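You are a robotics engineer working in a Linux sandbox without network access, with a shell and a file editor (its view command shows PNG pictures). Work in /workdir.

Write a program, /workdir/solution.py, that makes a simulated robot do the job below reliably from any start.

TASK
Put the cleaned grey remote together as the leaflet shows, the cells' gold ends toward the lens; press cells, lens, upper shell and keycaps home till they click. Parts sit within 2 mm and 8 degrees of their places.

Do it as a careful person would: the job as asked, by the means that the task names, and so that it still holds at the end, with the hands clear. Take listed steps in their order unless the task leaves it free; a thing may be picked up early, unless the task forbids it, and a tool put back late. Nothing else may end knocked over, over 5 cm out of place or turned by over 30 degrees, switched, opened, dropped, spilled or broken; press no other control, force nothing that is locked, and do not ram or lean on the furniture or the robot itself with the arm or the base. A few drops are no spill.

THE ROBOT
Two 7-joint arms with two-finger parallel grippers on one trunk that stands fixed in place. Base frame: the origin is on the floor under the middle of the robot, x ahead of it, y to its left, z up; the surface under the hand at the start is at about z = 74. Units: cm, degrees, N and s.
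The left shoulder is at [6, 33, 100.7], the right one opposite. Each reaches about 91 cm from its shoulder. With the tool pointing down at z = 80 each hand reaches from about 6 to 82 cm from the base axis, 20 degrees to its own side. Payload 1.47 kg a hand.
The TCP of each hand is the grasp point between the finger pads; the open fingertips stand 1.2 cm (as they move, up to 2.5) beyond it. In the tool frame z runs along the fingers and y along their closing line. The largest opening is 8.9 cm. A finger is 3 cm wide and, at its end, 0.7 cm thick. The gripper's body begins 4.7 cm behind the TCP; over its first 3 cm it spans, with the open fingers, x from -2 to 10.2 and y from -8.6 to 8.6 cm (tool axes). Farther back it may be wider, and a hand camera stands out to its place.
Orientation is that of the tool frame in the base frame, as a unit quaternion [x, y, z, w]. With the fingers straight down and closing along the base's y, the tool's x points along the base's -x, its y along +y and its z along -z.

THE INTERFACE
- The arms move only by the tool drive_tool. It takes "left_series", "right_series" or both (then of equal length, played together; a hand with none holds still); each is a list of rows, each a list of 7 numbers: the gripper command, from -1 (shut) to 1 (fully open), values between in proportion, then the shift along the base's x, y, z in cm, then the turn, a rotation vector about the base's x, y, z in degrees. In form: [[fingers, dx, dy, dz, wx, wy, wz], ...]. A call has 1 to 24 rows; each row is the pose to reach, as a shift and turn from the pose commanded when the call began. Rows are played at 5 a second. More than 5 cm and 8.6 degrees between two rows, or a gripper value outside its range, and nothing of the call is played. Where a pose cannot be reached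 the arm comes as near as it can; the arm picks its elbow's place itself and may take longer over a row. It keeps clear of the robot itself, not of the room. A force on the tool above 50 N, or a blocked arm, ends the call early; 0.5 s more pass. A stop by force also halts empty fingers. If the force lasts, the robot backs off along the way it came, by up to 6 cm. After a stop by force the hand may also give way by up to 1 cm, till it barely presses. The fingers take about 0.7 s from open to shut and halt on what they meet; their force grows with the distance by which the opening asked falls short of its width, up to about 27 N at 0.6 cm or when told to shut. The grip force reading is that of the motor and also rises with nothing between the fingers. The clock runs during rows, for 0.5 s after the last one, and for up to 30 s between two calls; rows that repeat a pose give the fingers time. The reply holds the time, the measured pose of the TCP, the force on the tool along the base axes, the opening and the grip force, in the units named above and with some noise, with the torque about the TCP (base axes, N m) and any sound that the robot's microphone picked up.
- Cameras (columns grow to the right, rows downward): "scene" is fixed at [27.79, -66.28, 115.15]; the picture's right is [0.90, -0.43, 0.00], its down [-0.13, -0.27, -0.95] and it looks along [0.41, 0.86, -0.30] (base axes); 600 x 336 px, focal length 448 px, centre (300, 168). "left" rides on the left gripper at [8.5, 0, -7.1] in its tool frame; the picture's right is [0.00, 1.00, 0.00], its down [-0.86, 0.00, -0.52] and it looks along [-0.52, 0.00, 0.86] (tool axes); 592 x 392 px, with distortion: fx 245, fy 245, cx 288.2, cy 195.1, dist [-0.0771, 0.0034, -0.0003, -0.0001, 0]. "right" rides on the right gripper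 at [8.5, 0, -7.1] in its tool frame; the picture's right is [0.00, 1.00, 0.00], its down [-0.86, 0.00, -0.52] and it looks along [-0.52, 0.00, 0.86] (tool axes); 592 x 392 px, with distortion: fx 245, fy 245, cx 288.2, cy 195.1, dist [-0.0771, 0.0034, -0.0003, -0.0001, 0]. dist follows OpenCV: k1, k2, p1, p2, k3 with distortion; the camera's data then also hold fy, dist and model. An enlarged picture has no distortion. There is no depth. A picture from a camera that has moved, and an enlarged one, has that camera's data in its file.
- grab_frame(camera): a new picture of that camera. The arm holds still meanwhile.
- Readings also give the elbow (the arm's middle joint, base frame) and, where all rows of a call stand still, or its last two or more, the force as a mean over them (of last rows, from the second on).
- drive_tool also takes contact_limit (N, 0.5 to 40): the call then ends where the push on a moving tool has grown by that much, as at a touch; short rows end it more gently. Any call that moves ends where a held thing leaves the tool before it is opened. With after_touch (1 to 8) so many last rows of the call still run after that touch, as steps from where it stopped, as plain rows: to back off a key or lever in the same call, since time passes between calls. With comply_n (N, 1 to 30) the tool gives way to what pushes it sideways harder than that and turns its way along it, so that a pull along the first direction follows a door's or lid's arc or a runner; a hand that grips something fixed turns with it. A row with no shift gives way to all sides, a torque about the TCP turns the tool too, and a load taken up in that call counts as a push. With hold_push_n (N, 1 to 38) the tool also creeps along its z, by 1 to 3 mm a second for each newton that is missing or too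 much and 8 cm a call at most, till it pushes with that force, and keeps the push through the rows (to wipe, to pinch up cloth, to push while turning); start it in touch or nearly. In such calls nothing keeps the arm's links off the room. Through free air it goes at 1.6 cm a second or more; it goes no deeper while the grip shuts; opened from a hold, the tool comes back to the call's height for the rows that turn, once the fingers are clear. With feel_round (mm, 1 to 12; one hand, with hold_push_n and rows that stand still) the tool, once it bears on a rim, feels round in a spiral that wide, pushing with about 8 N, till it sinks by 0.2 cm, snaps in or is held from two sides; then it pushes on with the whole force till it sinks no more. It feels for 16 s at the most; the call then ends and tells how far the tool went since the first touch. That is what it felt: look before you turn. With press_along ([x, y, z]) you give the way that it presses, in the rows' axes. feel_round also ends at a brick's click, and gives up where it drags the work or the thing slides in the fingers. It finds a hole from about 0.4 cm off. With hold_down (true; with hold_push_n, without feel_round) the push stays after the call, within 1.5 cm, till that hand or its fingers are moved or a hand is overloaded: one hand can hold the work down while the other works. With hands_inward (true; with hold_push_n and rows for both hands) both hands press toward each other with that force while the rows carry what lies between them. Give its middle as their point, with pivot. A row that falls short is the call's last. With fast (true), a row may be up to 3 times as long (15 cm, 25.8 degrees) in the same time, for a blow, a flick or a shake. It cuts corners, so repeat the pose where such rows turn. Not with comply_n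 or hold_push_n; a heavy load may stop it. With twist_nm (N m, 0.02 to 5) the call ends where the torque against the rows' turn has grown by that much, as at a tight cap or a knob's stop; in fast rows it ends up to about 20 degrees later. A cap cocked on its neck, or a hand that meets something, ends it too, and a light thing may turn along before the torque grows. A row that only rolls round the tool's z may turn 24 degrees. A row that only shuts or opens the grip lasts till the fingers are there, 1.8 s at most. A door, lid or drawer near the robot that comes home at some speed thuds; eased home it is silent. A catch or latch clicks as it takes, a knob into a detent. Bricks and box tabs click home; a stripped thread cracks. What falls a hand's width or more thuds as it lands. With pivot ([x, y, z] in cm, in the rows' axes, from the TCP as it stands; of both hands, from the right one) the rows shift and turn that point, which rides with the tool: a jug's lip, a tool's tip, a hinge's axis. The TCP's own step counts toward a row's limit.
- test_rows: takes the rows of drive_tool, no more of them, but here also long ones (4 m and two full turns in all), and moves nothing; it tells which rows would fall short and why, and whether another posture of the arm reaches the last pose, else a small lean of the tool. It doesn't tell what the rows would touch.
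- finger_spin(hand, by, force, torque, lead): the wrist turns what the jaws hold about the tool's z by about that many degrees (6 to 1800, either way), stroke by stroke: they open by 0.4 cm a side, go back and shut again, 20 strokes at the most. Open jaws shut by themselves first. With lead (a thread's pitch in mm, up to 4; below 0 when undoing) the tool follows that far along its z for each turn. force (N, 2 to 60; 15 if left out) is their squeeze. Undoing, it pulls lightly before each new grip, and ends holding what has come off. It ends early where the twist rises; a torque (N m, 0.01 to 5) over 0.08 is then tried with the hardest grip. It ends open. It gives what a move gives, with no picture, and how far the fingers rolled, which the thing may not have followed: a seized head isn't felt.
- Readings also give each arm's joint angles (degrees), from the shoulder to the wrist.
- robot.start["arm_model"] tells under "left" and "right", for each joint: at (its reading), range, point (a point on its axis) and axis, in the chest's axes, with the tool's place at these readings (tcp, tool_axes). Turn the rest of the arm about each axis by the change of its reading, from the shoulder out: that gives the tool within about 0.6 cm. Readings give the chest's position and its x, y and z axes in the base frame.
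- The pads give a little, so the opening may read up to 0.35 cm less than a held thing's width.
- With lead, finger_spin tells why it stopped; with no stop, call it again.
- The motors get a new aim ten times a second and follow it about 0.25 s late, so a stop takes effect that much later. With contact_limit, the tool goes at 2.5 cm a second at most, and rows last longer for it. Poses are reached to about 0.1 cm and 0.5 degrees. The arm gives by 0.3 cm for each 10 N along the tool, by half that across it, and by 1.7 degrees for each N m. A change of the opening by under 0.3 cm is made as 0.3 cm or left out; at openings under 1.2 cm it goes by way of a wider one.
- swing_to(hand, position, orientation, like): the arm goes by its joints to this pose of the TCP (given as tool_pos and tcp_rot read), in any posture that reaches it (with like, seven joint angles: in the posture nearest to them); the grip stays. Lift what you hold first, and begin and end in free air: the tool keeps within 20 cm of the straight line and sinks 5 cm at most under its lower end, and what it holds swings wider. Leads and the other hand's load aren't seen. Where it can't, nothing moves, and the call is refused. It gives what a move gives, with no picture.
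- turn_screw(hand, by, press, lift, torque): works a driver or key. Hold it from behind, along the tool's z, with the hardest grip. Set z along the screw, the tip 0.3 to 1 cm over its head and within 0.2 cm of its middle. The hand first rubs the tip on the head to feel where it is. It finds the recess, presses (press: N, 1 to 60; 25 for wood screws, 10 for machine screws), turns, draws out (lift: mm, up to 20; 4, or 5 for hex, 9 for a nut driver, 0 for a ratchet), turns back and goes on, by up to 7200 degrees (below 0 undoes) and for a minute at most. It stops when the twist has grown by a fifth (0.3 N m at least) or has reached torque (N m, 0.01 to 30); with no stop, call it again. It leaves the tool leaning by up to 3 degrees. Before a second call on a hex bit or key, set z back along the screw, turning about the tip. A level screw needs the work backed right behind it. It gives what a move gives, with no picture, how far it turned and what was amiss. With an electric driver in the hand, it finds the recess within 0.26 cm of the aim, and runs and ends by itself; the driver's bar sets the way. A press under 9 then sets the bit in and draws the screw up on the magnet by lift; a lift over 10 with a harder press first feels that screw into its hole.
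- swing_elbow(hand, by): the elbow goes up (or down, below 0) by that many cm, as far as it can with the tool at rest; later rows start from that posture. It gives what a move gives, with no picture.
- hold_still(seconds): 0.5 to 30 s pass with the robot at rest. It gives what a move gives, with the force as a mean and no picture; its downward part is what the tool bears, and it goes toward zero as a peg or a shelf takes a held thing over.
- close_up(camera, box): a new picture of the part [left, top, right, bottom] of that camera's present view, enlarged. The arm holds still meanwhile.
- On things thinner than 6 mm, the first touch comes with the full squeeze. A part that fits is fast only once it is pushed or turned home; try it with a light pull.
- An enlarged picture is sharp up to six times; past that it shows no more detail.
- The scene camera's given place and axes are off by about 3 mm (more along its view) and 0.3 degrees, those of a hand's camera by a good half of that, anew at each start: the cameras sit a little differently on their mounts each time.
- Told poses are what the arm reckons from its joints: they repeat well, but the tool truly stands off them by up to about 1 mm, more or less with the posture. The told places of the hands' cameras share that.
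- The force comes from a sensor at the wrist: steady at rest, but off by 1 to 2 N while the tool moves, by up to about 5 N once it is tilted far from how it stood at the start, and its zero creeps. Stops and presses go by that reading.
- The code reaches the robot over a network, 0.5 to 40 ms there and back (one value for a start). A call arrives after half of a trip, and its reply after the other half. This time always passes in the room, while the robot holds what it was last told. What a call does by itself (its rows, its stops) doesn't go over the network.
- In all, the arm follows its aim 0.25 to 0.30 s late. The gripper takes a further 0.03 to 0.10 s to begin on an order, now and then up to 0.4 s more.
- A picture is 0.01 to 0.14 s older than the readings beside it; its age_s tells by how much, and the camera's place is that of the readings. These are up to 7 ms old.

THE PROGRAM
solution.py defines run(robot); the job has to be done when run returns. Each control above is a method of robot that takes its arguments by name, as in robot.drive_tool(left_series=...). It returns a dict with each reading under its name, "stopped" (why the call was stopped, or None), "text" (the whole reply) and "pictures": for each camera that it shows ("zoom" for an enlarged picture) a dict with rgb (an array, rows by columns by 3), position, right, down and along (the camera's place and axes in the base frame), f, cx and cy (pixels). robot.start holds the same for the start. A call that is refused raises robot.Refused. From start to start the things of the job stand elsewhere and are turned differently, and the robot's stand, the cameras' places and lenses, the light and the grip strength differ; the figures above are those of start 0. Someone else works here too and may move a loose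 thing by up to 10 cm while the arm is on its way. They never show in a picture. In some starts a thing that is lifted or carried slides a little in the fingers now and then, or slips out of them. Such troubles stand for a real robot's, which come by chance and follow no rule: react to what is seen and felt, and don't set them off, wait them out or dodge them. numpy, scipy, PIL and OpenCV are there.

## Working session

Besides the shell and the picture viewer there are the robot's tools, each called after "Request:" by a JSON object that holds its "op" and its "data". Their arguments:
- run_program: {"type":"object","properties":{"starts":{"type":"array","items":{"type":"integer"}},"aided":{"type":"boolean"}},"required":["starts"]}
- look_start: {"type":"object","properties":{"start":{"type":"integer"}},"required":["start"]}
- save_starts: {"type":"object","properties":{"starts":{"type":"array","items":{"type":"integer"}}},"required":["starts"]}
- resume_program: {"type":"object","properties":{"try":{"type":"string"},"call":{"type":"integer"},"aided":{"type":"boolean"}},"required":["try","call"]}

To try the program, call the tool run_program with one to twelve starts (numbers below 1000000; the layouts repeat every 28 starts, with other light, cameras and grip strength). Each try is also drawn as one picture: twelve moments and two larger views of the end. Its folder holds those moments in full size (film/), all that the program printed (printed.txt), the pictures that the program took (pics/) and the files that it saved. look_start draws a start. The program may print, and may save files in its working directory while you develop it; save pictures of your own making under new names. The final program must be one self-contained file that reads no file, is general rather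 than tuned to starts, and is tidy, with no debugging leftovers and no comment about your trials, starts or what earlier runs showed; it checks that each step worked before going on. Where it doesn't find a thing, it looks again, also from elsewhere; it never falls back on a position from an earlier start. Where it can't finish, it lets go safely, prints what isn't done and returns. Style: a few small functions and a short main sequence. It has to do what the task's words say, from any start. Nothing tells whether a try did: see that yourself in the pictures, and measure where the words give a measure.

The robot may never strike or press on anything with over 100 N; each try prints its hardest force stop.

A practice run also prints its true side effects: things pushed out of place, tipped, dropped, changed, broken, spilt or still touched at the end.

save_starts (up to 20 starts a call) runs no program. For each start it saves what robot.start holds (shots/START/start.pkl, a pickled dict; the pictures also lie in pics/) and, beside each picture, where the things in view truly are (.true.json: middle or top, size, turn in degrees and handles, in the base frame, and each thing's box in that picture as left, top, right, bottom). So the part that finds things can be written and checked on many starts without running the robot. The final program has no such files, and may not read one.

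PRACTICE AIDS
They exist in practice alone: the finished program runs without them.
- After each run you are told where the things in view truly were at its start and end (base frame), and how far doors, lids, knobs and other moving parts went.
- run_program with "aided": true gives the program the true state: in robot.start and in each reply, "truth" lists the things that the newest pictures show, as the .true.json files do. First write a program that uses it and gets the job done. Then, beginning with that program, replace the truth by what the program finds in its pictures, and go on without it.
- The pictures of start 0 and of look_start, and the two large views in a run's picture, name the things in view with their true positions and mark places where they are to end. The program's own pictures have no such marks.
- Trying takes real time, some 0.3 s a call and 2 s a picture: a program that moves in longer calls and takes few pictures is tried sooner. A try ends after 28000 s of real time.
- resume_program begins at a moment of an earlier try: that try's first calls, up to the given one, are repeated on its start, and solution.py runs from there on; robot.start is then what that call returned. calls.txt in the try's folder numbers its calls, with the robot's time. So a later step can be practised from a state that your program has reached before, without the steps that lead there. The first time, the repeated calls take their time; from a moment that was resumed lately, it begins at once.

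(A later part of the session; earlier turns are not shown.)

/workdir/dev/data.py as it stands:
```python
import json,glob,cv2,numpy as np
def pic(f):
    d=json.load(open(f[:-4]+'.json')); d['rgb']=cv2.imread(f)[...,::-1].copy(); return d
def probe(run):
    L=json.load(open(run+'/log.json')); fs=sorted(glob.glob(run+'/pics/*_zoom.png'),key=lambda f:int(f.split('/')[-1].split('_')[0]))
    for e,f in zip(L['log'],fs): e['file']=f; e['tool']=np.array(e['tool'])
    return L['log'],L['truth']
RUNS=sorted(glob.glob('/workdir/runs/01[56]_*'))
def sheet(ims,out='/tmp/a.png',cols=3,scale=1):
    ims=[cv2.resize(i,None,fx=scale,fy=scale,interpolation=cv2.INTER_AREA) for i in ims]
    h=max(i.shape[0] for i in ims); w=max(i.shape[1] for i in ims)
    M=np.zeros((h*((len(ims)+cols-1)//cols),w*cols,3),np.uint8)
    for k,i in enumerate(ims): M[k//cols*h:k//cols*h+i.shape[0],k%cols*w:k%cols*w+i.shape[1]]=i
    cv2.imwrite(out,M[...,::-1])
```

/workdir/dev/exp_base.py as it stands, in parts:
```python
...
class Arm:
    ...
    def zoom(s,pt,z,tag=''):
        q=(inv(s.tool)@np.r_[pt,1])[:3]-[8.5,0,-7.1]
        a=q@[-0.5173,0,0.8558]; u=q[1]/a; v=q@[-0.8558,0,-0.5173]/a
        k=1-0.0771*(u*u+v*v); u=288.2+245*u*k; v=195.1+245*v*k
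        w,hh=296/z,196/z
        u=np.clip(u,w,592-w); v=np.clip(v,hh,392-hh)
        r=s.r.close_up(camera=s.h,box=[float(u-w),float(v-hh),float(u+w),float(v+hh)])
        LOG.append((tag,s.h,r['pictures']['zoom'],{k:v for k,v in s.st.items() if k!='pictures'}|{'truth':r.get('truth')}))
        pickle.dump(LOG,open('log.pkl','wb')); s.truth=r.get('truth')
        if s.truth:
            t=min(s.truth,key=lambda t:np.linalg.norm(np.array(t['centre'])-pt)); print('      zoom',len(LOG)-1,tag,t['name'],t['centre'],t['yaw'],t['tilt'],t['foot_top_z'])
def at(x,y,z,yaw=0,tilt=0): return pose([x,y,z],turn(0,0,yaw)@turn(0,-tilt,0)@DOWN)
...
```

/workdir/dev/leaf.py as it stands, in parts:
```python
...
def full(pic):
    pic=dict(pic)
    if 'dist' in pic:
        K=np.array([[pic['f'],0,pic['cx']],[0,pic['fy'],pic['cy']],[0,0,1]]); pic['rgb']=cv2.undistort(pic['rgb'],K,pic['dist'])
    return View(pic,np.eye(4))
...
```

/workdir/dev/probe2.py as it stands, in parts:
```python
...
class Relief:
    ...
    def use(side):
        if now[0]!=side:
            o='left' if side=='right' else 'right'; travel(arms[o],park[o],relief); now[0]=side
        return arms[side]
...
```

View /tmp/a.png

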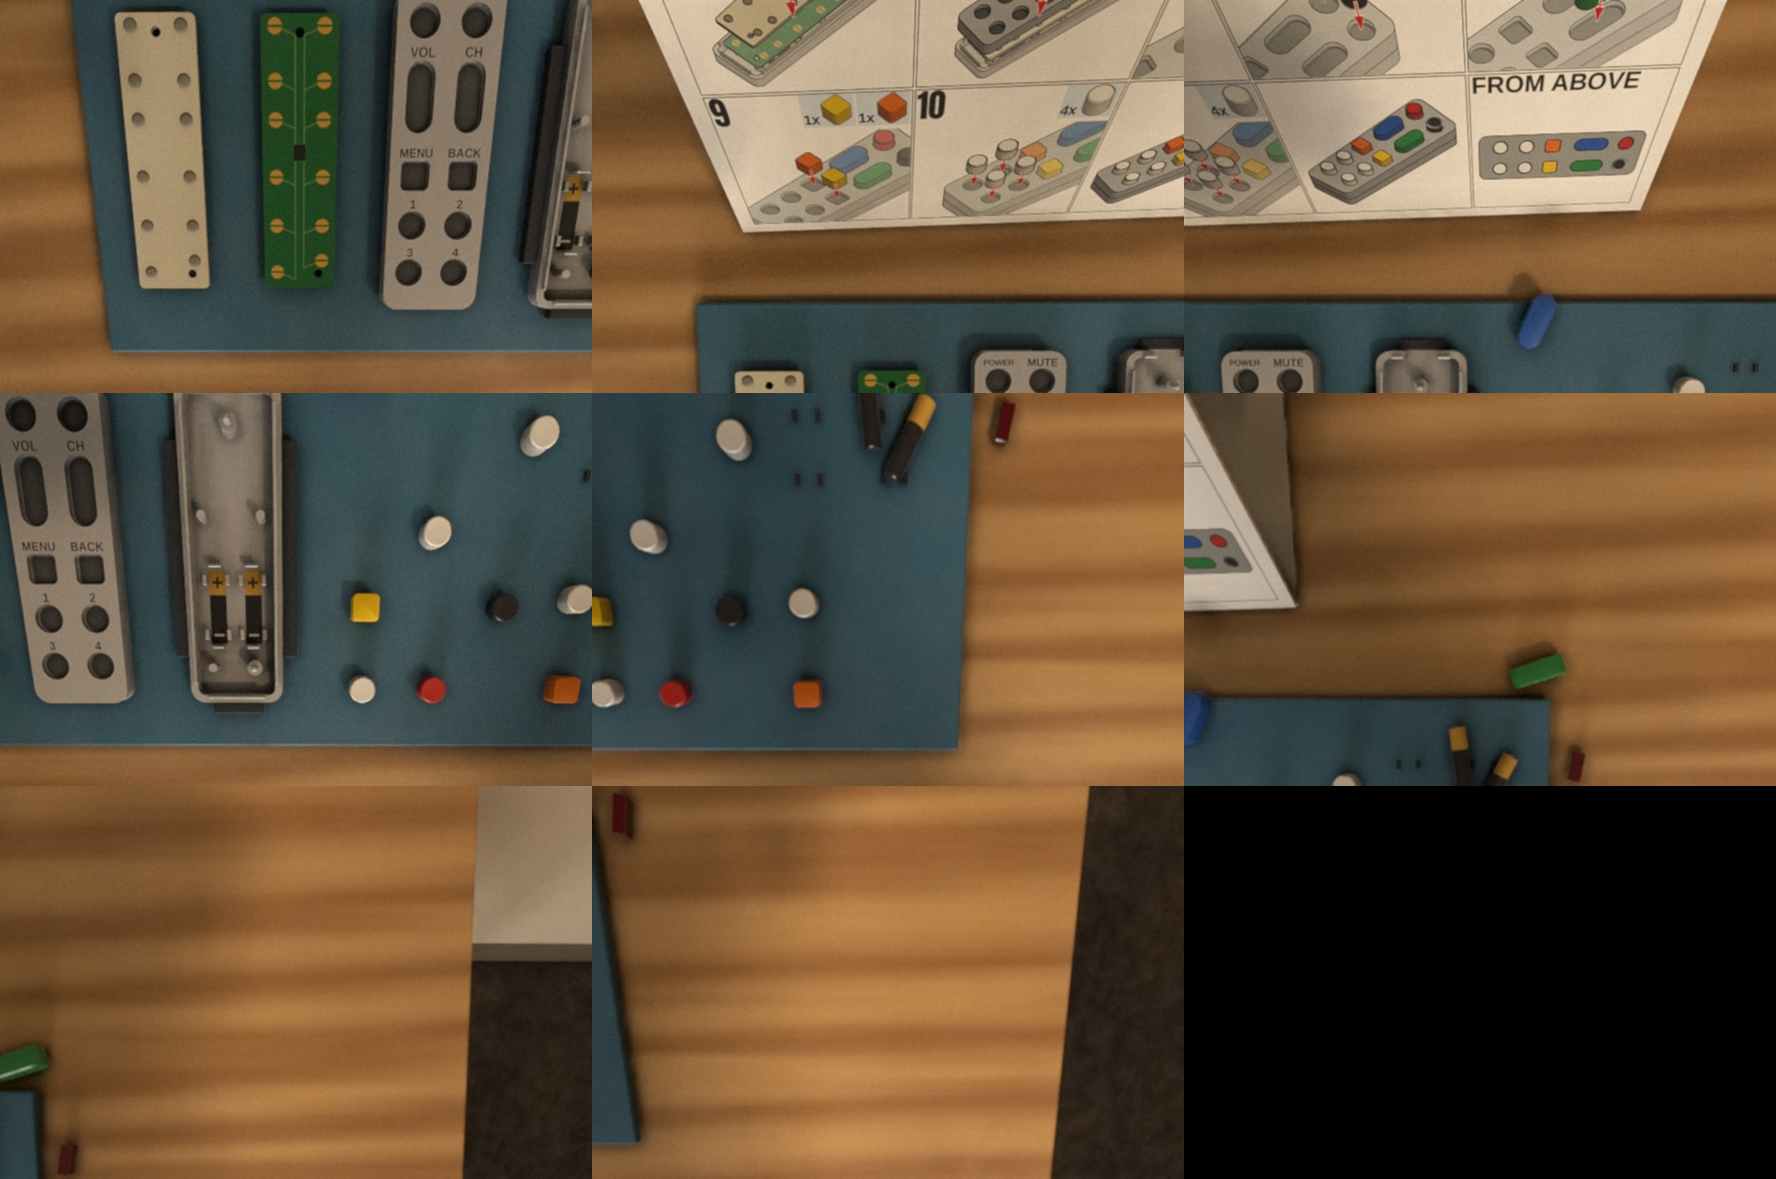

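```bash
cd /workdir && cat > /tmp/s.py <<'E'
import sys; sys.path.insert(0,'dev')
from data import *
L,T=probe(RUNS[1])
sheet([pic(e['file'])['rgb'] for e in L if e['tag']!='survey'],cols=6,scale=0.55)
E
python3 /tmp/s.py
```

```text
(no output)
```

View /tmp/a.png

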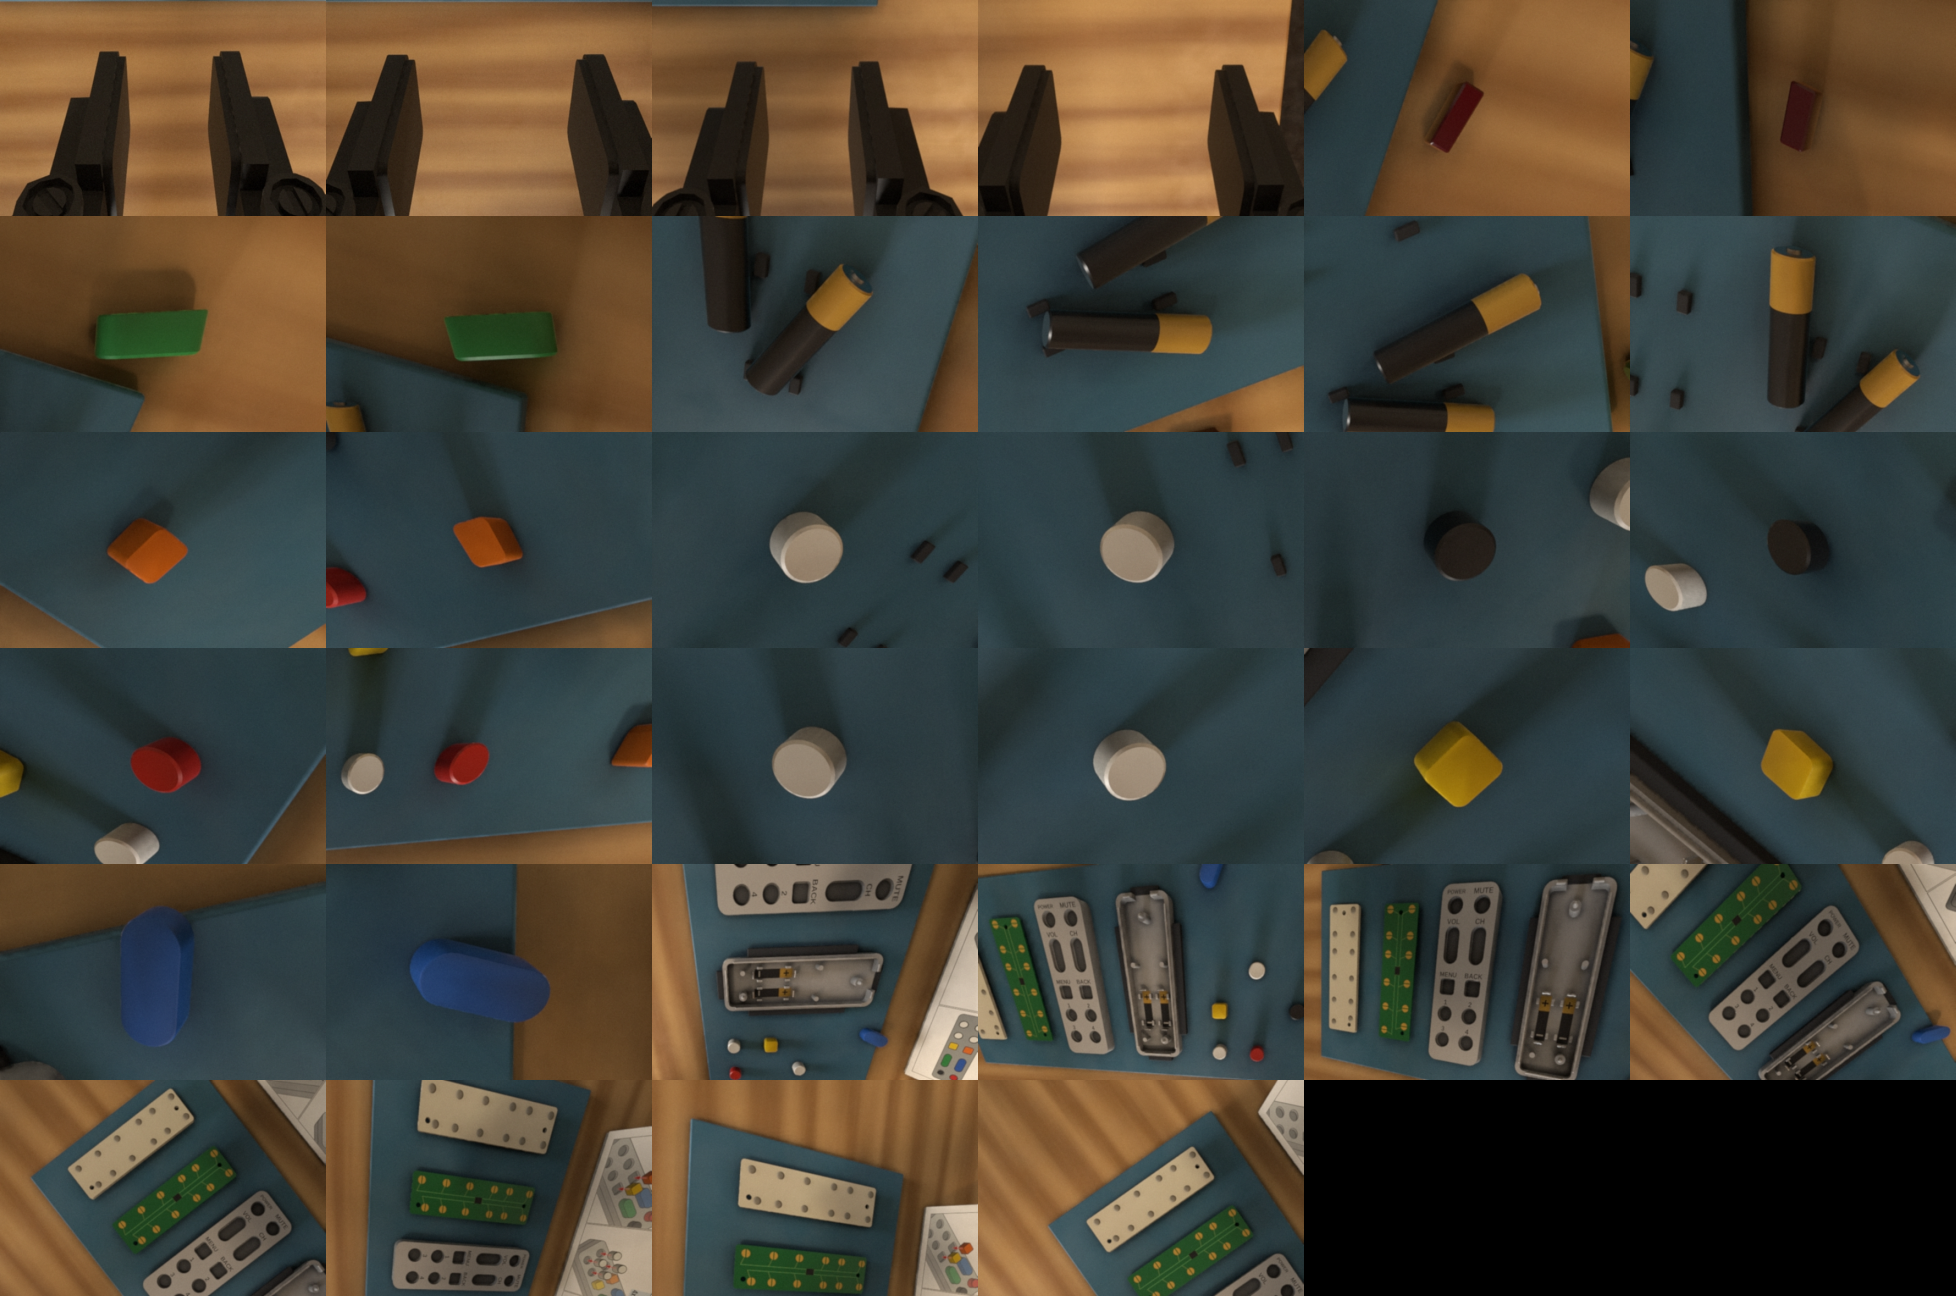

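```bash
cd /workdir && cat > /tmp/c.py <<'E'
import sys; sys.path.insert(0,'dev')
from data import *
import matplotlib; matplotlib.use('Agg'); import matplotlib.pyplot as plt
def proj(p,P):
    q=(np.asarray(P)-p['position'])@np.array([p['right'],p['down'],p['along']]).T
    return q[...,:2]/q[...,2:]*p['f']+[p['cx'],p['cy']]
out={}
for r in RUNS:
    L,T=probe(r)
    u=[t for t in T if t['name'].startswith('upper')][0]['centre']; x0,y0=u[0],u[1]-9.8
    for side in ('left','right'):
        mat=[];wood=[]
        for e in L:
            if e['tag']=='survey' and e['side']==side:
                p=pic(e['file'])
                g=np.array([[x,y] for x in np.arange(40,85,1.) for y in np.arange(-45,50,1.)])
                onmat=(g[:,0]>x0-11)&(g[:,0]<x0+10)&(g[:,1]>y0-30)&(g[:,1]<y0+29)
                off=((g[:,0]<x0-13.5)|(g[:,1]<y0-33))
                for m,z,lst in ((onmat,74.9,mat),(off,74,wood)):
                    uv=proj(p,np.c_[g[m],np.full(m.sum(),z)]).round().astype(int); ok=(uv>=0).all(1)&(uv<[590,390]).all(1)
                    lst+=list(p['rgb'][uv[ok,1],uv[ok,0]])
        print(r[-2:],side,np.median(mat,0),np.median(wood,0) if wood else None)
E
python3 /tmp/c.py
```

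```text
Traceback (most recent call last):
  File "/tmp/c.py", line 3, in <module>
    import matplotlib; matplotlib.use('Agg'); import matplotlib.pyplot as plt
    ^^^^^^^^^^^^^^^^^
ModuleNotFoundError: No module named 'matplotlib'
```

```bash
cd /workdir && sed -i '/matplotlib/d' /tmp/c.py && python3 /tmp/c.py
```

```text
30 left [62. 84. 97.] [155. 113.  73.]
30 right [38. 54. 60.] [164. 122.  76.]
31 left [56. 72. 73.] [139.  96.  56.]
31 right [46. 63. 68.] [154. 104.  58.]
36 left [60. 82. 88.] [150. 112.  67.]
36 right [44. 61. 63.] [178. 127.  71.]
38 left [63. 78. 82.] [152. 102.  61.]
38 right [45. 62. 65.] [160. 113.  67.]
39 left [43. 61. 60.] [125.  90.  53.]
39 right [51. 64. 64.] [149. 100.  53.]
41 left [69. 94. 97.] [157. 110.  64.]
41 right [69. 92. 97.] [192.  136.   81.5]
43 left [44. 59. 60.] [112.  79.  47.]
43 right [35. 50. 54.] [123.  83.  46.]
45 left [ 89. 120. 134.] [206. 156. 100.]
45 right [38. 54. 58.] [166. 123.  75.]
46 left [50. 66. 66.] [142.  99.  56.]
46 right [55. 70. 74.] [174. 122.  69.]
49 left [66. 88. 90.] [167. 119.  69.]
49 right [45.  62.  65.5] [151. 108.  63.]
51 left [49. 65. 62.] [127.  84.  45.]
51 right [46. 60. 61.] [137.  91.  49.]
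54 left [65. 87. 87.] [174. 129.  78.]
54 right [51. 64. 67.] [161. 111.  62.]
56 left [68. 87. 86.] [167. 115.  64.]
56 right [43. 57. 57.] [169. 117.  67.]
```

```bash
cd /workdir && cat > /tmp/c.py <<'E'
import sys; sys.path.insert(0,'dev')
from data import *
def proj(p,P):
    q=(np.asarray(P)-p['position'])@np.array([p['right'],p['down'],p['along']]).T
    return q[...,:2]/q[...,2:]*p['f']+[p['cx'],p['cy']]
S={}
rng=np.random.default_rng(0)
for r in RUNS:
    L,T=probe(r)
    u=[t for t in T if t['name'].startswith('upper')][0]['centre']; x0,y0=u[0],u[1]-9.8
    W={}
    for side in ('left','right'):
        mat=[];wood=[]
        for e in L:
            if e['tag']=='survey' and e['side']==side:
                p=pic(e['file']); im=cv2.GaussianBlur(p['rgb'].astype(np.float32),(0,0),1)
                g=np.array([[x,y] for x in np.arange(40,85,.7) for y in np.arange(-45,50,.7)])
                onmat=(g[:,0]>x0-11)&(g[:,0]<x0+10)&(g[:,1]>y0-30)&(g[:,1]<y0+29)&((g[:,0]>x0+9.7)|(g[:,0]<x0-10)|((g[:,1]<y0-23)&(g[:,0]<x0)))
                off=((g[:,0]<x0-13.5)|(g[:,1]<y0-33))
                for m,z,lst in ((onmat,74.9,mat),(off,74,wood)):
                    uv=proj(p,np.c_[g[m],np.full(m.sum(),z)]).round().astype(int); ok=(uv>=0).all(1)&(uv<[590,390]).all(1)
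                    lst+=list(im[uv[ok,1],uv[ok,0]])
        m=np.median(mat,0); W[side]=(np.array([0.77,1,1.04])*m[1]/m)
        for n,l in (('mat',mat),('wood',wood)):
            l=np.array(l); S.setdefault(n,[]).append(l[rng.integers(0,len(l),150)]*W[side])
    for e in L:
        if e['tag'] in('survey','fingers'): continue
        p=pic(e['file']); im=cv2.GaussianBlur(p['rgb'].astype(np.float32),(0,0),1)
        n=e['tag']; c=np.array(e['point'])
        t=[t for t in T if t['name']==n and np.allclose(t['centre'],c)]
        big=n.split()[-1] in('lower','shell','board','mat')
        if 'cell' in n:
            t=t[0]; a=np.radians(t['yaw']+90); d=np.array([np.cos(a),np.sin(a),0])
            pts={'cellA':c+1.5*d+rng.uniform(-.25,.25,(80,3)),'cellB':c-1.5*d+rng.uniform(-.25,.25,(80,3))}
            cols={k:im[tuple(proj(p,v).round().astype(int).clip(0,390 if 0 else [591,391])[:,::-1].T)] for k,v in pts.items()}
            ks=sorted(cols,key=lambda k:cols[k].mean())
            S.setdefault('cellblack',[]).append(cols[ks[0]]*W[e['side']]); S.setdefault('gold',[]).append(cols[ks[1]]*W[e['side']]); continue
        P=c+rng.uniform(-1,1,(80,3))*([6,.3,0] if big else .25 if 'lens' in n else .45)+([0,0.6 if 'board' in n else 0,0.7 if 'upper' in n else 0])
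        uv=proj(p,P).round().astype(int).clip(0,[591,391])
        S.setdefault(n,[]).append(im[uv[:,1],uv[:,0]]*W[e['side']])
im=np.full((1000,1800,3),255,np.uint8)
COL={'mat':(0,128,128),'wood':(139,90,43),'cellblack':(0,0,0),'gold':(255,190,0),'lens':(130,0,60),'green keycap':(0,220,0),'blue':(0,0,255),'orange':(255,120,0),'yellow':(220,220,0),'white':(200,200,200),'black keycap':(60,60,60),'round red':(255,0,0),'lower':(150,100,200),'upper':(100,150,200),'board':(0,100,0),'key mat':(255,180,200)}
for n,l in S.items():
    c=np.vstack(l); col=[v for k,v in COL.items() if k in n or k==n][-1] if n!='mat' else COL['mat']
    ch=c/c.sum(1,keepdims=True)
    for q,s in zip(ch,c.sum(1)):
        cv2.circle(im,(int(q[0]*1200),int(1000-q[1]*1400)),1,col,-1)
        cv2.circle(im,(int(1000+(q[0]-q[2]+.5)*600),int(1000-s*1.3)),1,col,-1)
    print('%24s'%n,np.percentile(ch[:,0],[3,50,97]).round(3),np.percentile(ch[:,1],[3,50,97]).round(3),np.percentile(ch[:,2],[3,50,97]).round(3),np.percentile(c.sum(1),[3,50,97]).round())
cv2.imwrite('/tmp/a.png',im[...,::-1])
E
python3 /tmp/c.py
```

```text
                     mat [0.256 0.276 0.294] [0.348 0.355 0.362] [0.351 0.369 0.385] [124. 227. 338.]
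                    wood [0.46  0.486 0.519] [0.319 0.329 0.337] [0.16  0.185 0.208] [183. 324. 476.]
       long green keycap [0.239 0.263 0.333] [0.431 0.518 0.554] [0.156 0.221 0.261] [ 82. 140. 295.]
      round white keycap [0.378 0.397 0.435] [0.327 0.332 0.336] [0.237 0.271 0.288] [195. 365. 554.]
           dark red lens [0.502 0.664 0.799] [0.109 0.18  0.325] [0.086 0.148 0.206] [ 50.  91. 172.]
    square orange keycap [0.624 0.664 0.691] [0.269 0.283 0.295] [0.034 0.053 0.088] [107. 208. 309.]
               cellblack [0.359 0.421 0.472] [0.319 0.328 0.34 ] [0.204 0.252 0.311] [ 45.  85. 209.]
                    gold [0.459 0.529 0.557] [0.333 0.346 0.357] [0.1   0.124 0.203] [140. 255. 441.]
      round black keycap [0.294 0.403 0.425] [0.321 0.329 0.353] [0.248 0.269 0.352] [ 38.  93. 284.]
        round red keycap [0.651 0.745 0.811] [0.109 0.154 0.193] [0.075 0.1   0.155] [ 68. 160. 246.]
        long blue keycap [0.16  0.211 0.254] [0.298 0.308 0.318] [0.44  0.48  0.525] [105. 173. 279.]
    square yellow keycap [0.532 0.56  0.585] [0.376 0.394 0.408] [0.024 0.045 0.084] [154. 267. 447.]
                   lower [0.369 0.39  0.411] [0.326 0.33  0.334] [0.261 0.28  0.304] [120. 223. 403.]
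      upper remote shell [0.365 0.384 0.399] [0.327 0.331 0.333] [0.271 0.284 0.307] [222. 310. 477.]
     green circuit board [0.214 0.263 0.329] [0.456 0.512 0.546] [0.192 0.23  0.251] [ 74. 122. 198.]
           cream key mat [0.384 0.41  0.438] [0.332 0.337 0.341] [0.226 0.253 0.283] [228. 383. 523.]
```

View /tmp/a.png

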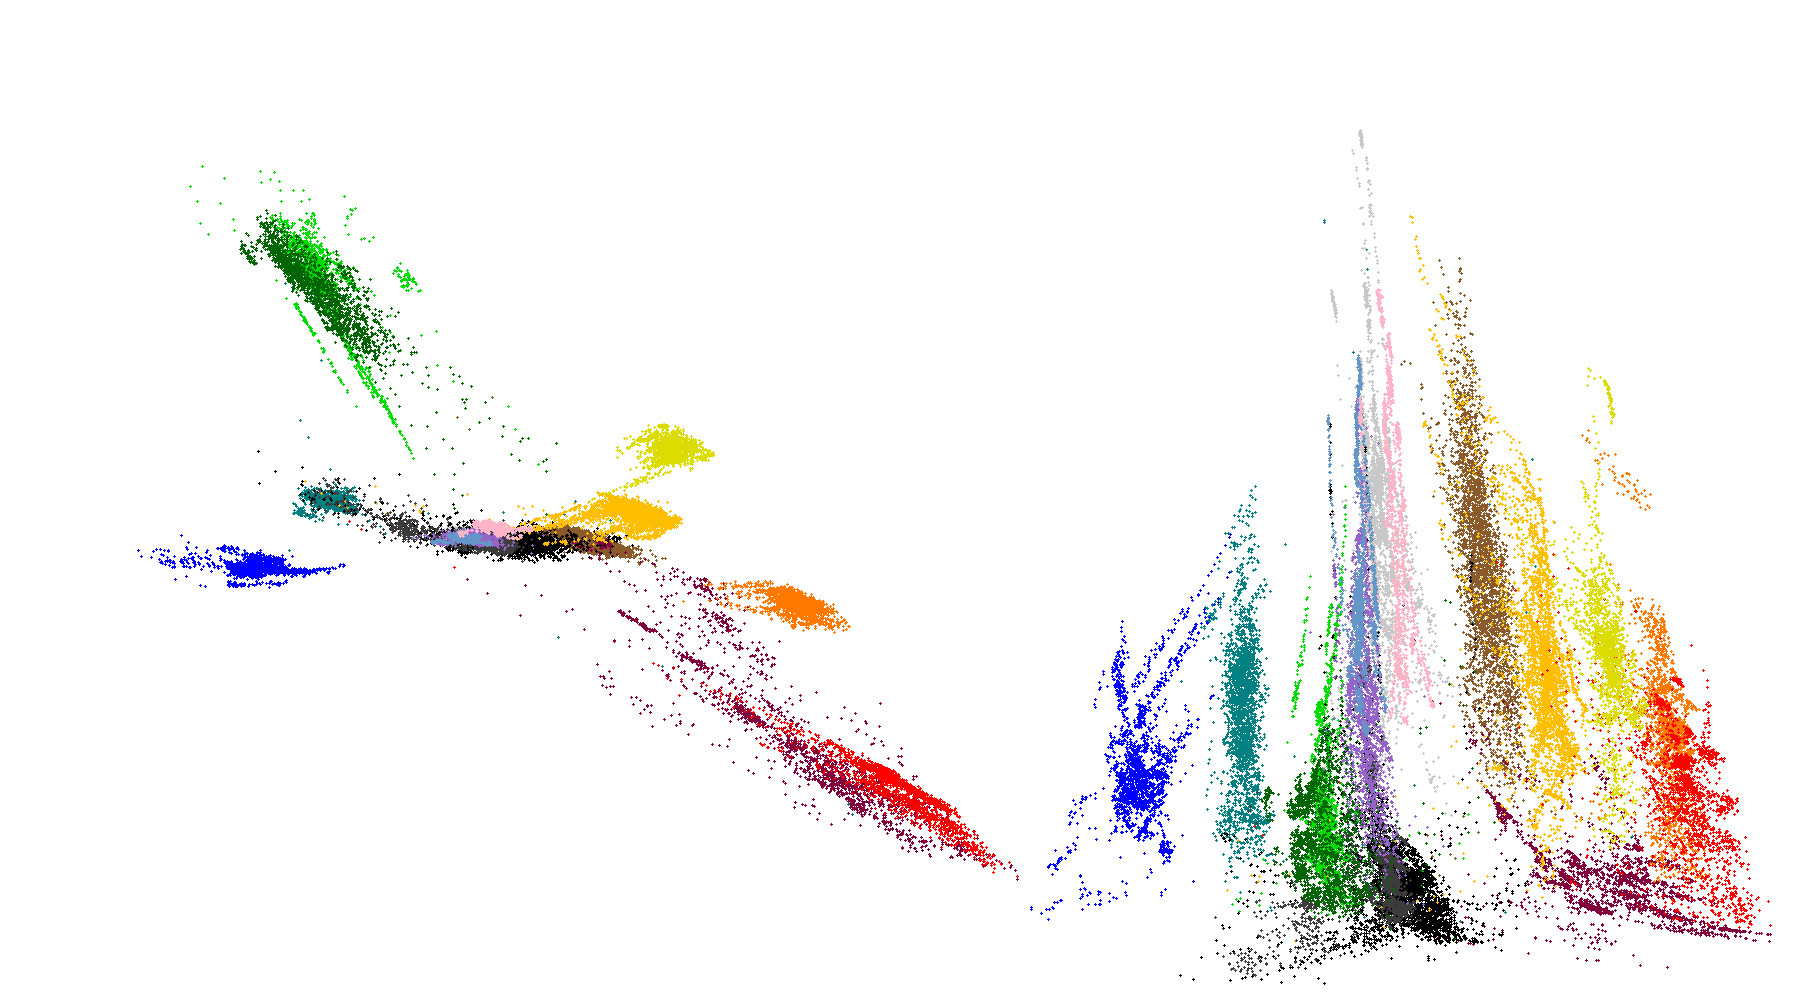

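```bash
cd /workdir && cat > /tmp/s.py <<'E'
import sys; sys.path.insert(0,'dev')
from data import *
ims=[]
for r in RUNS:
    L,T=probe(r); seen=set()
    for t in T:
        k=(t['name'],tuple(t['centre']))
        if k in seen: continue
        seen.add(k)
        if 'cell' not in t['name'] and t['tilt']>3:
            print(r[-2:],t['name'],t['centre'],t['yaw'],t['tilt'],t['foot_top_z'])
            if 'white' in t['name'] or 'lens' in t['name']:
              for e in L:
                if e['tag']==t['name'] and np.allclose(e['point'],t['centre']):
                    im=pic(e['file'])['rgb'][76:316,176:416]; im=(255*np.clip(im/np.percentile(im,99.5),0,1)**0.7).astype(np.uint8).copy()
                    cv2.putText(im,'%s %d'%(r[-2:],t['tilt']),(3,16),0,.55,(255,255,255),1); ims.append(im)
sheet(ims,cols=8)
E
python3 /tmp/s.py
```

```text
30 long green keycap [69.8, -23.8, 74.6] 106.0 180 [74.0, 75.3]
30 round white keycap [75.4, -22.8, 74.8] -9.0 90 [73.8, 75.7]
31 dark red lens [64.4, -17.9, 74.4] 170.0 180 [74.0, 74.9]
31 long green keycap [70.8, -15.1, 74.7] 61.0 90 [74.0, 75.5]
38 long green keycap [80.6, -12.7, 74.7] -174.0 90 [74.0, 75.5]
39 dark red lens [70.1, -20.1, 75.0] -139.0 90 [74.0, 76.0]
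39 long green keycap [66.9, -26.6, 75.3] -23.0 29 [73.8, 76.8]
41 dark red lens [63.5, -36.5, 75.0] 98.0 48 [73.9, 76.1]
41 round white keycap [53.8, -33.1, 74.8] 87.0 90 [73.8, 75.7]
43 dark red lens [46.5, -22.3, 74.4] 159.0 90 [74.0, 74.8]
43 round white keycap [71.2, -20.4, 74.6] 13.0 180 [74.0, 75.3]
45 dark red lens [49.5, -18.5, 75.0] -176.0 51 [74.0, 76.1]
45 long blue keycap [67.6, -10.5, 75.7] 130.0 6 [74.8, 76.6]
46 dark red lens [69.9, -21.1, 74.4] 112.0 90 [74.0, 74.8]
49 dark red lens [64.2, -16.5, 75.0] -89.0 47 [74.0, 76.0]
49 long green keycap [49.3, -14.4, 75.3] -85.0 25 [73.9, 76.7]
51 dark red lens [69.5, -32.1, 74.4] 17.0 90 [74.0, 74.8]
```

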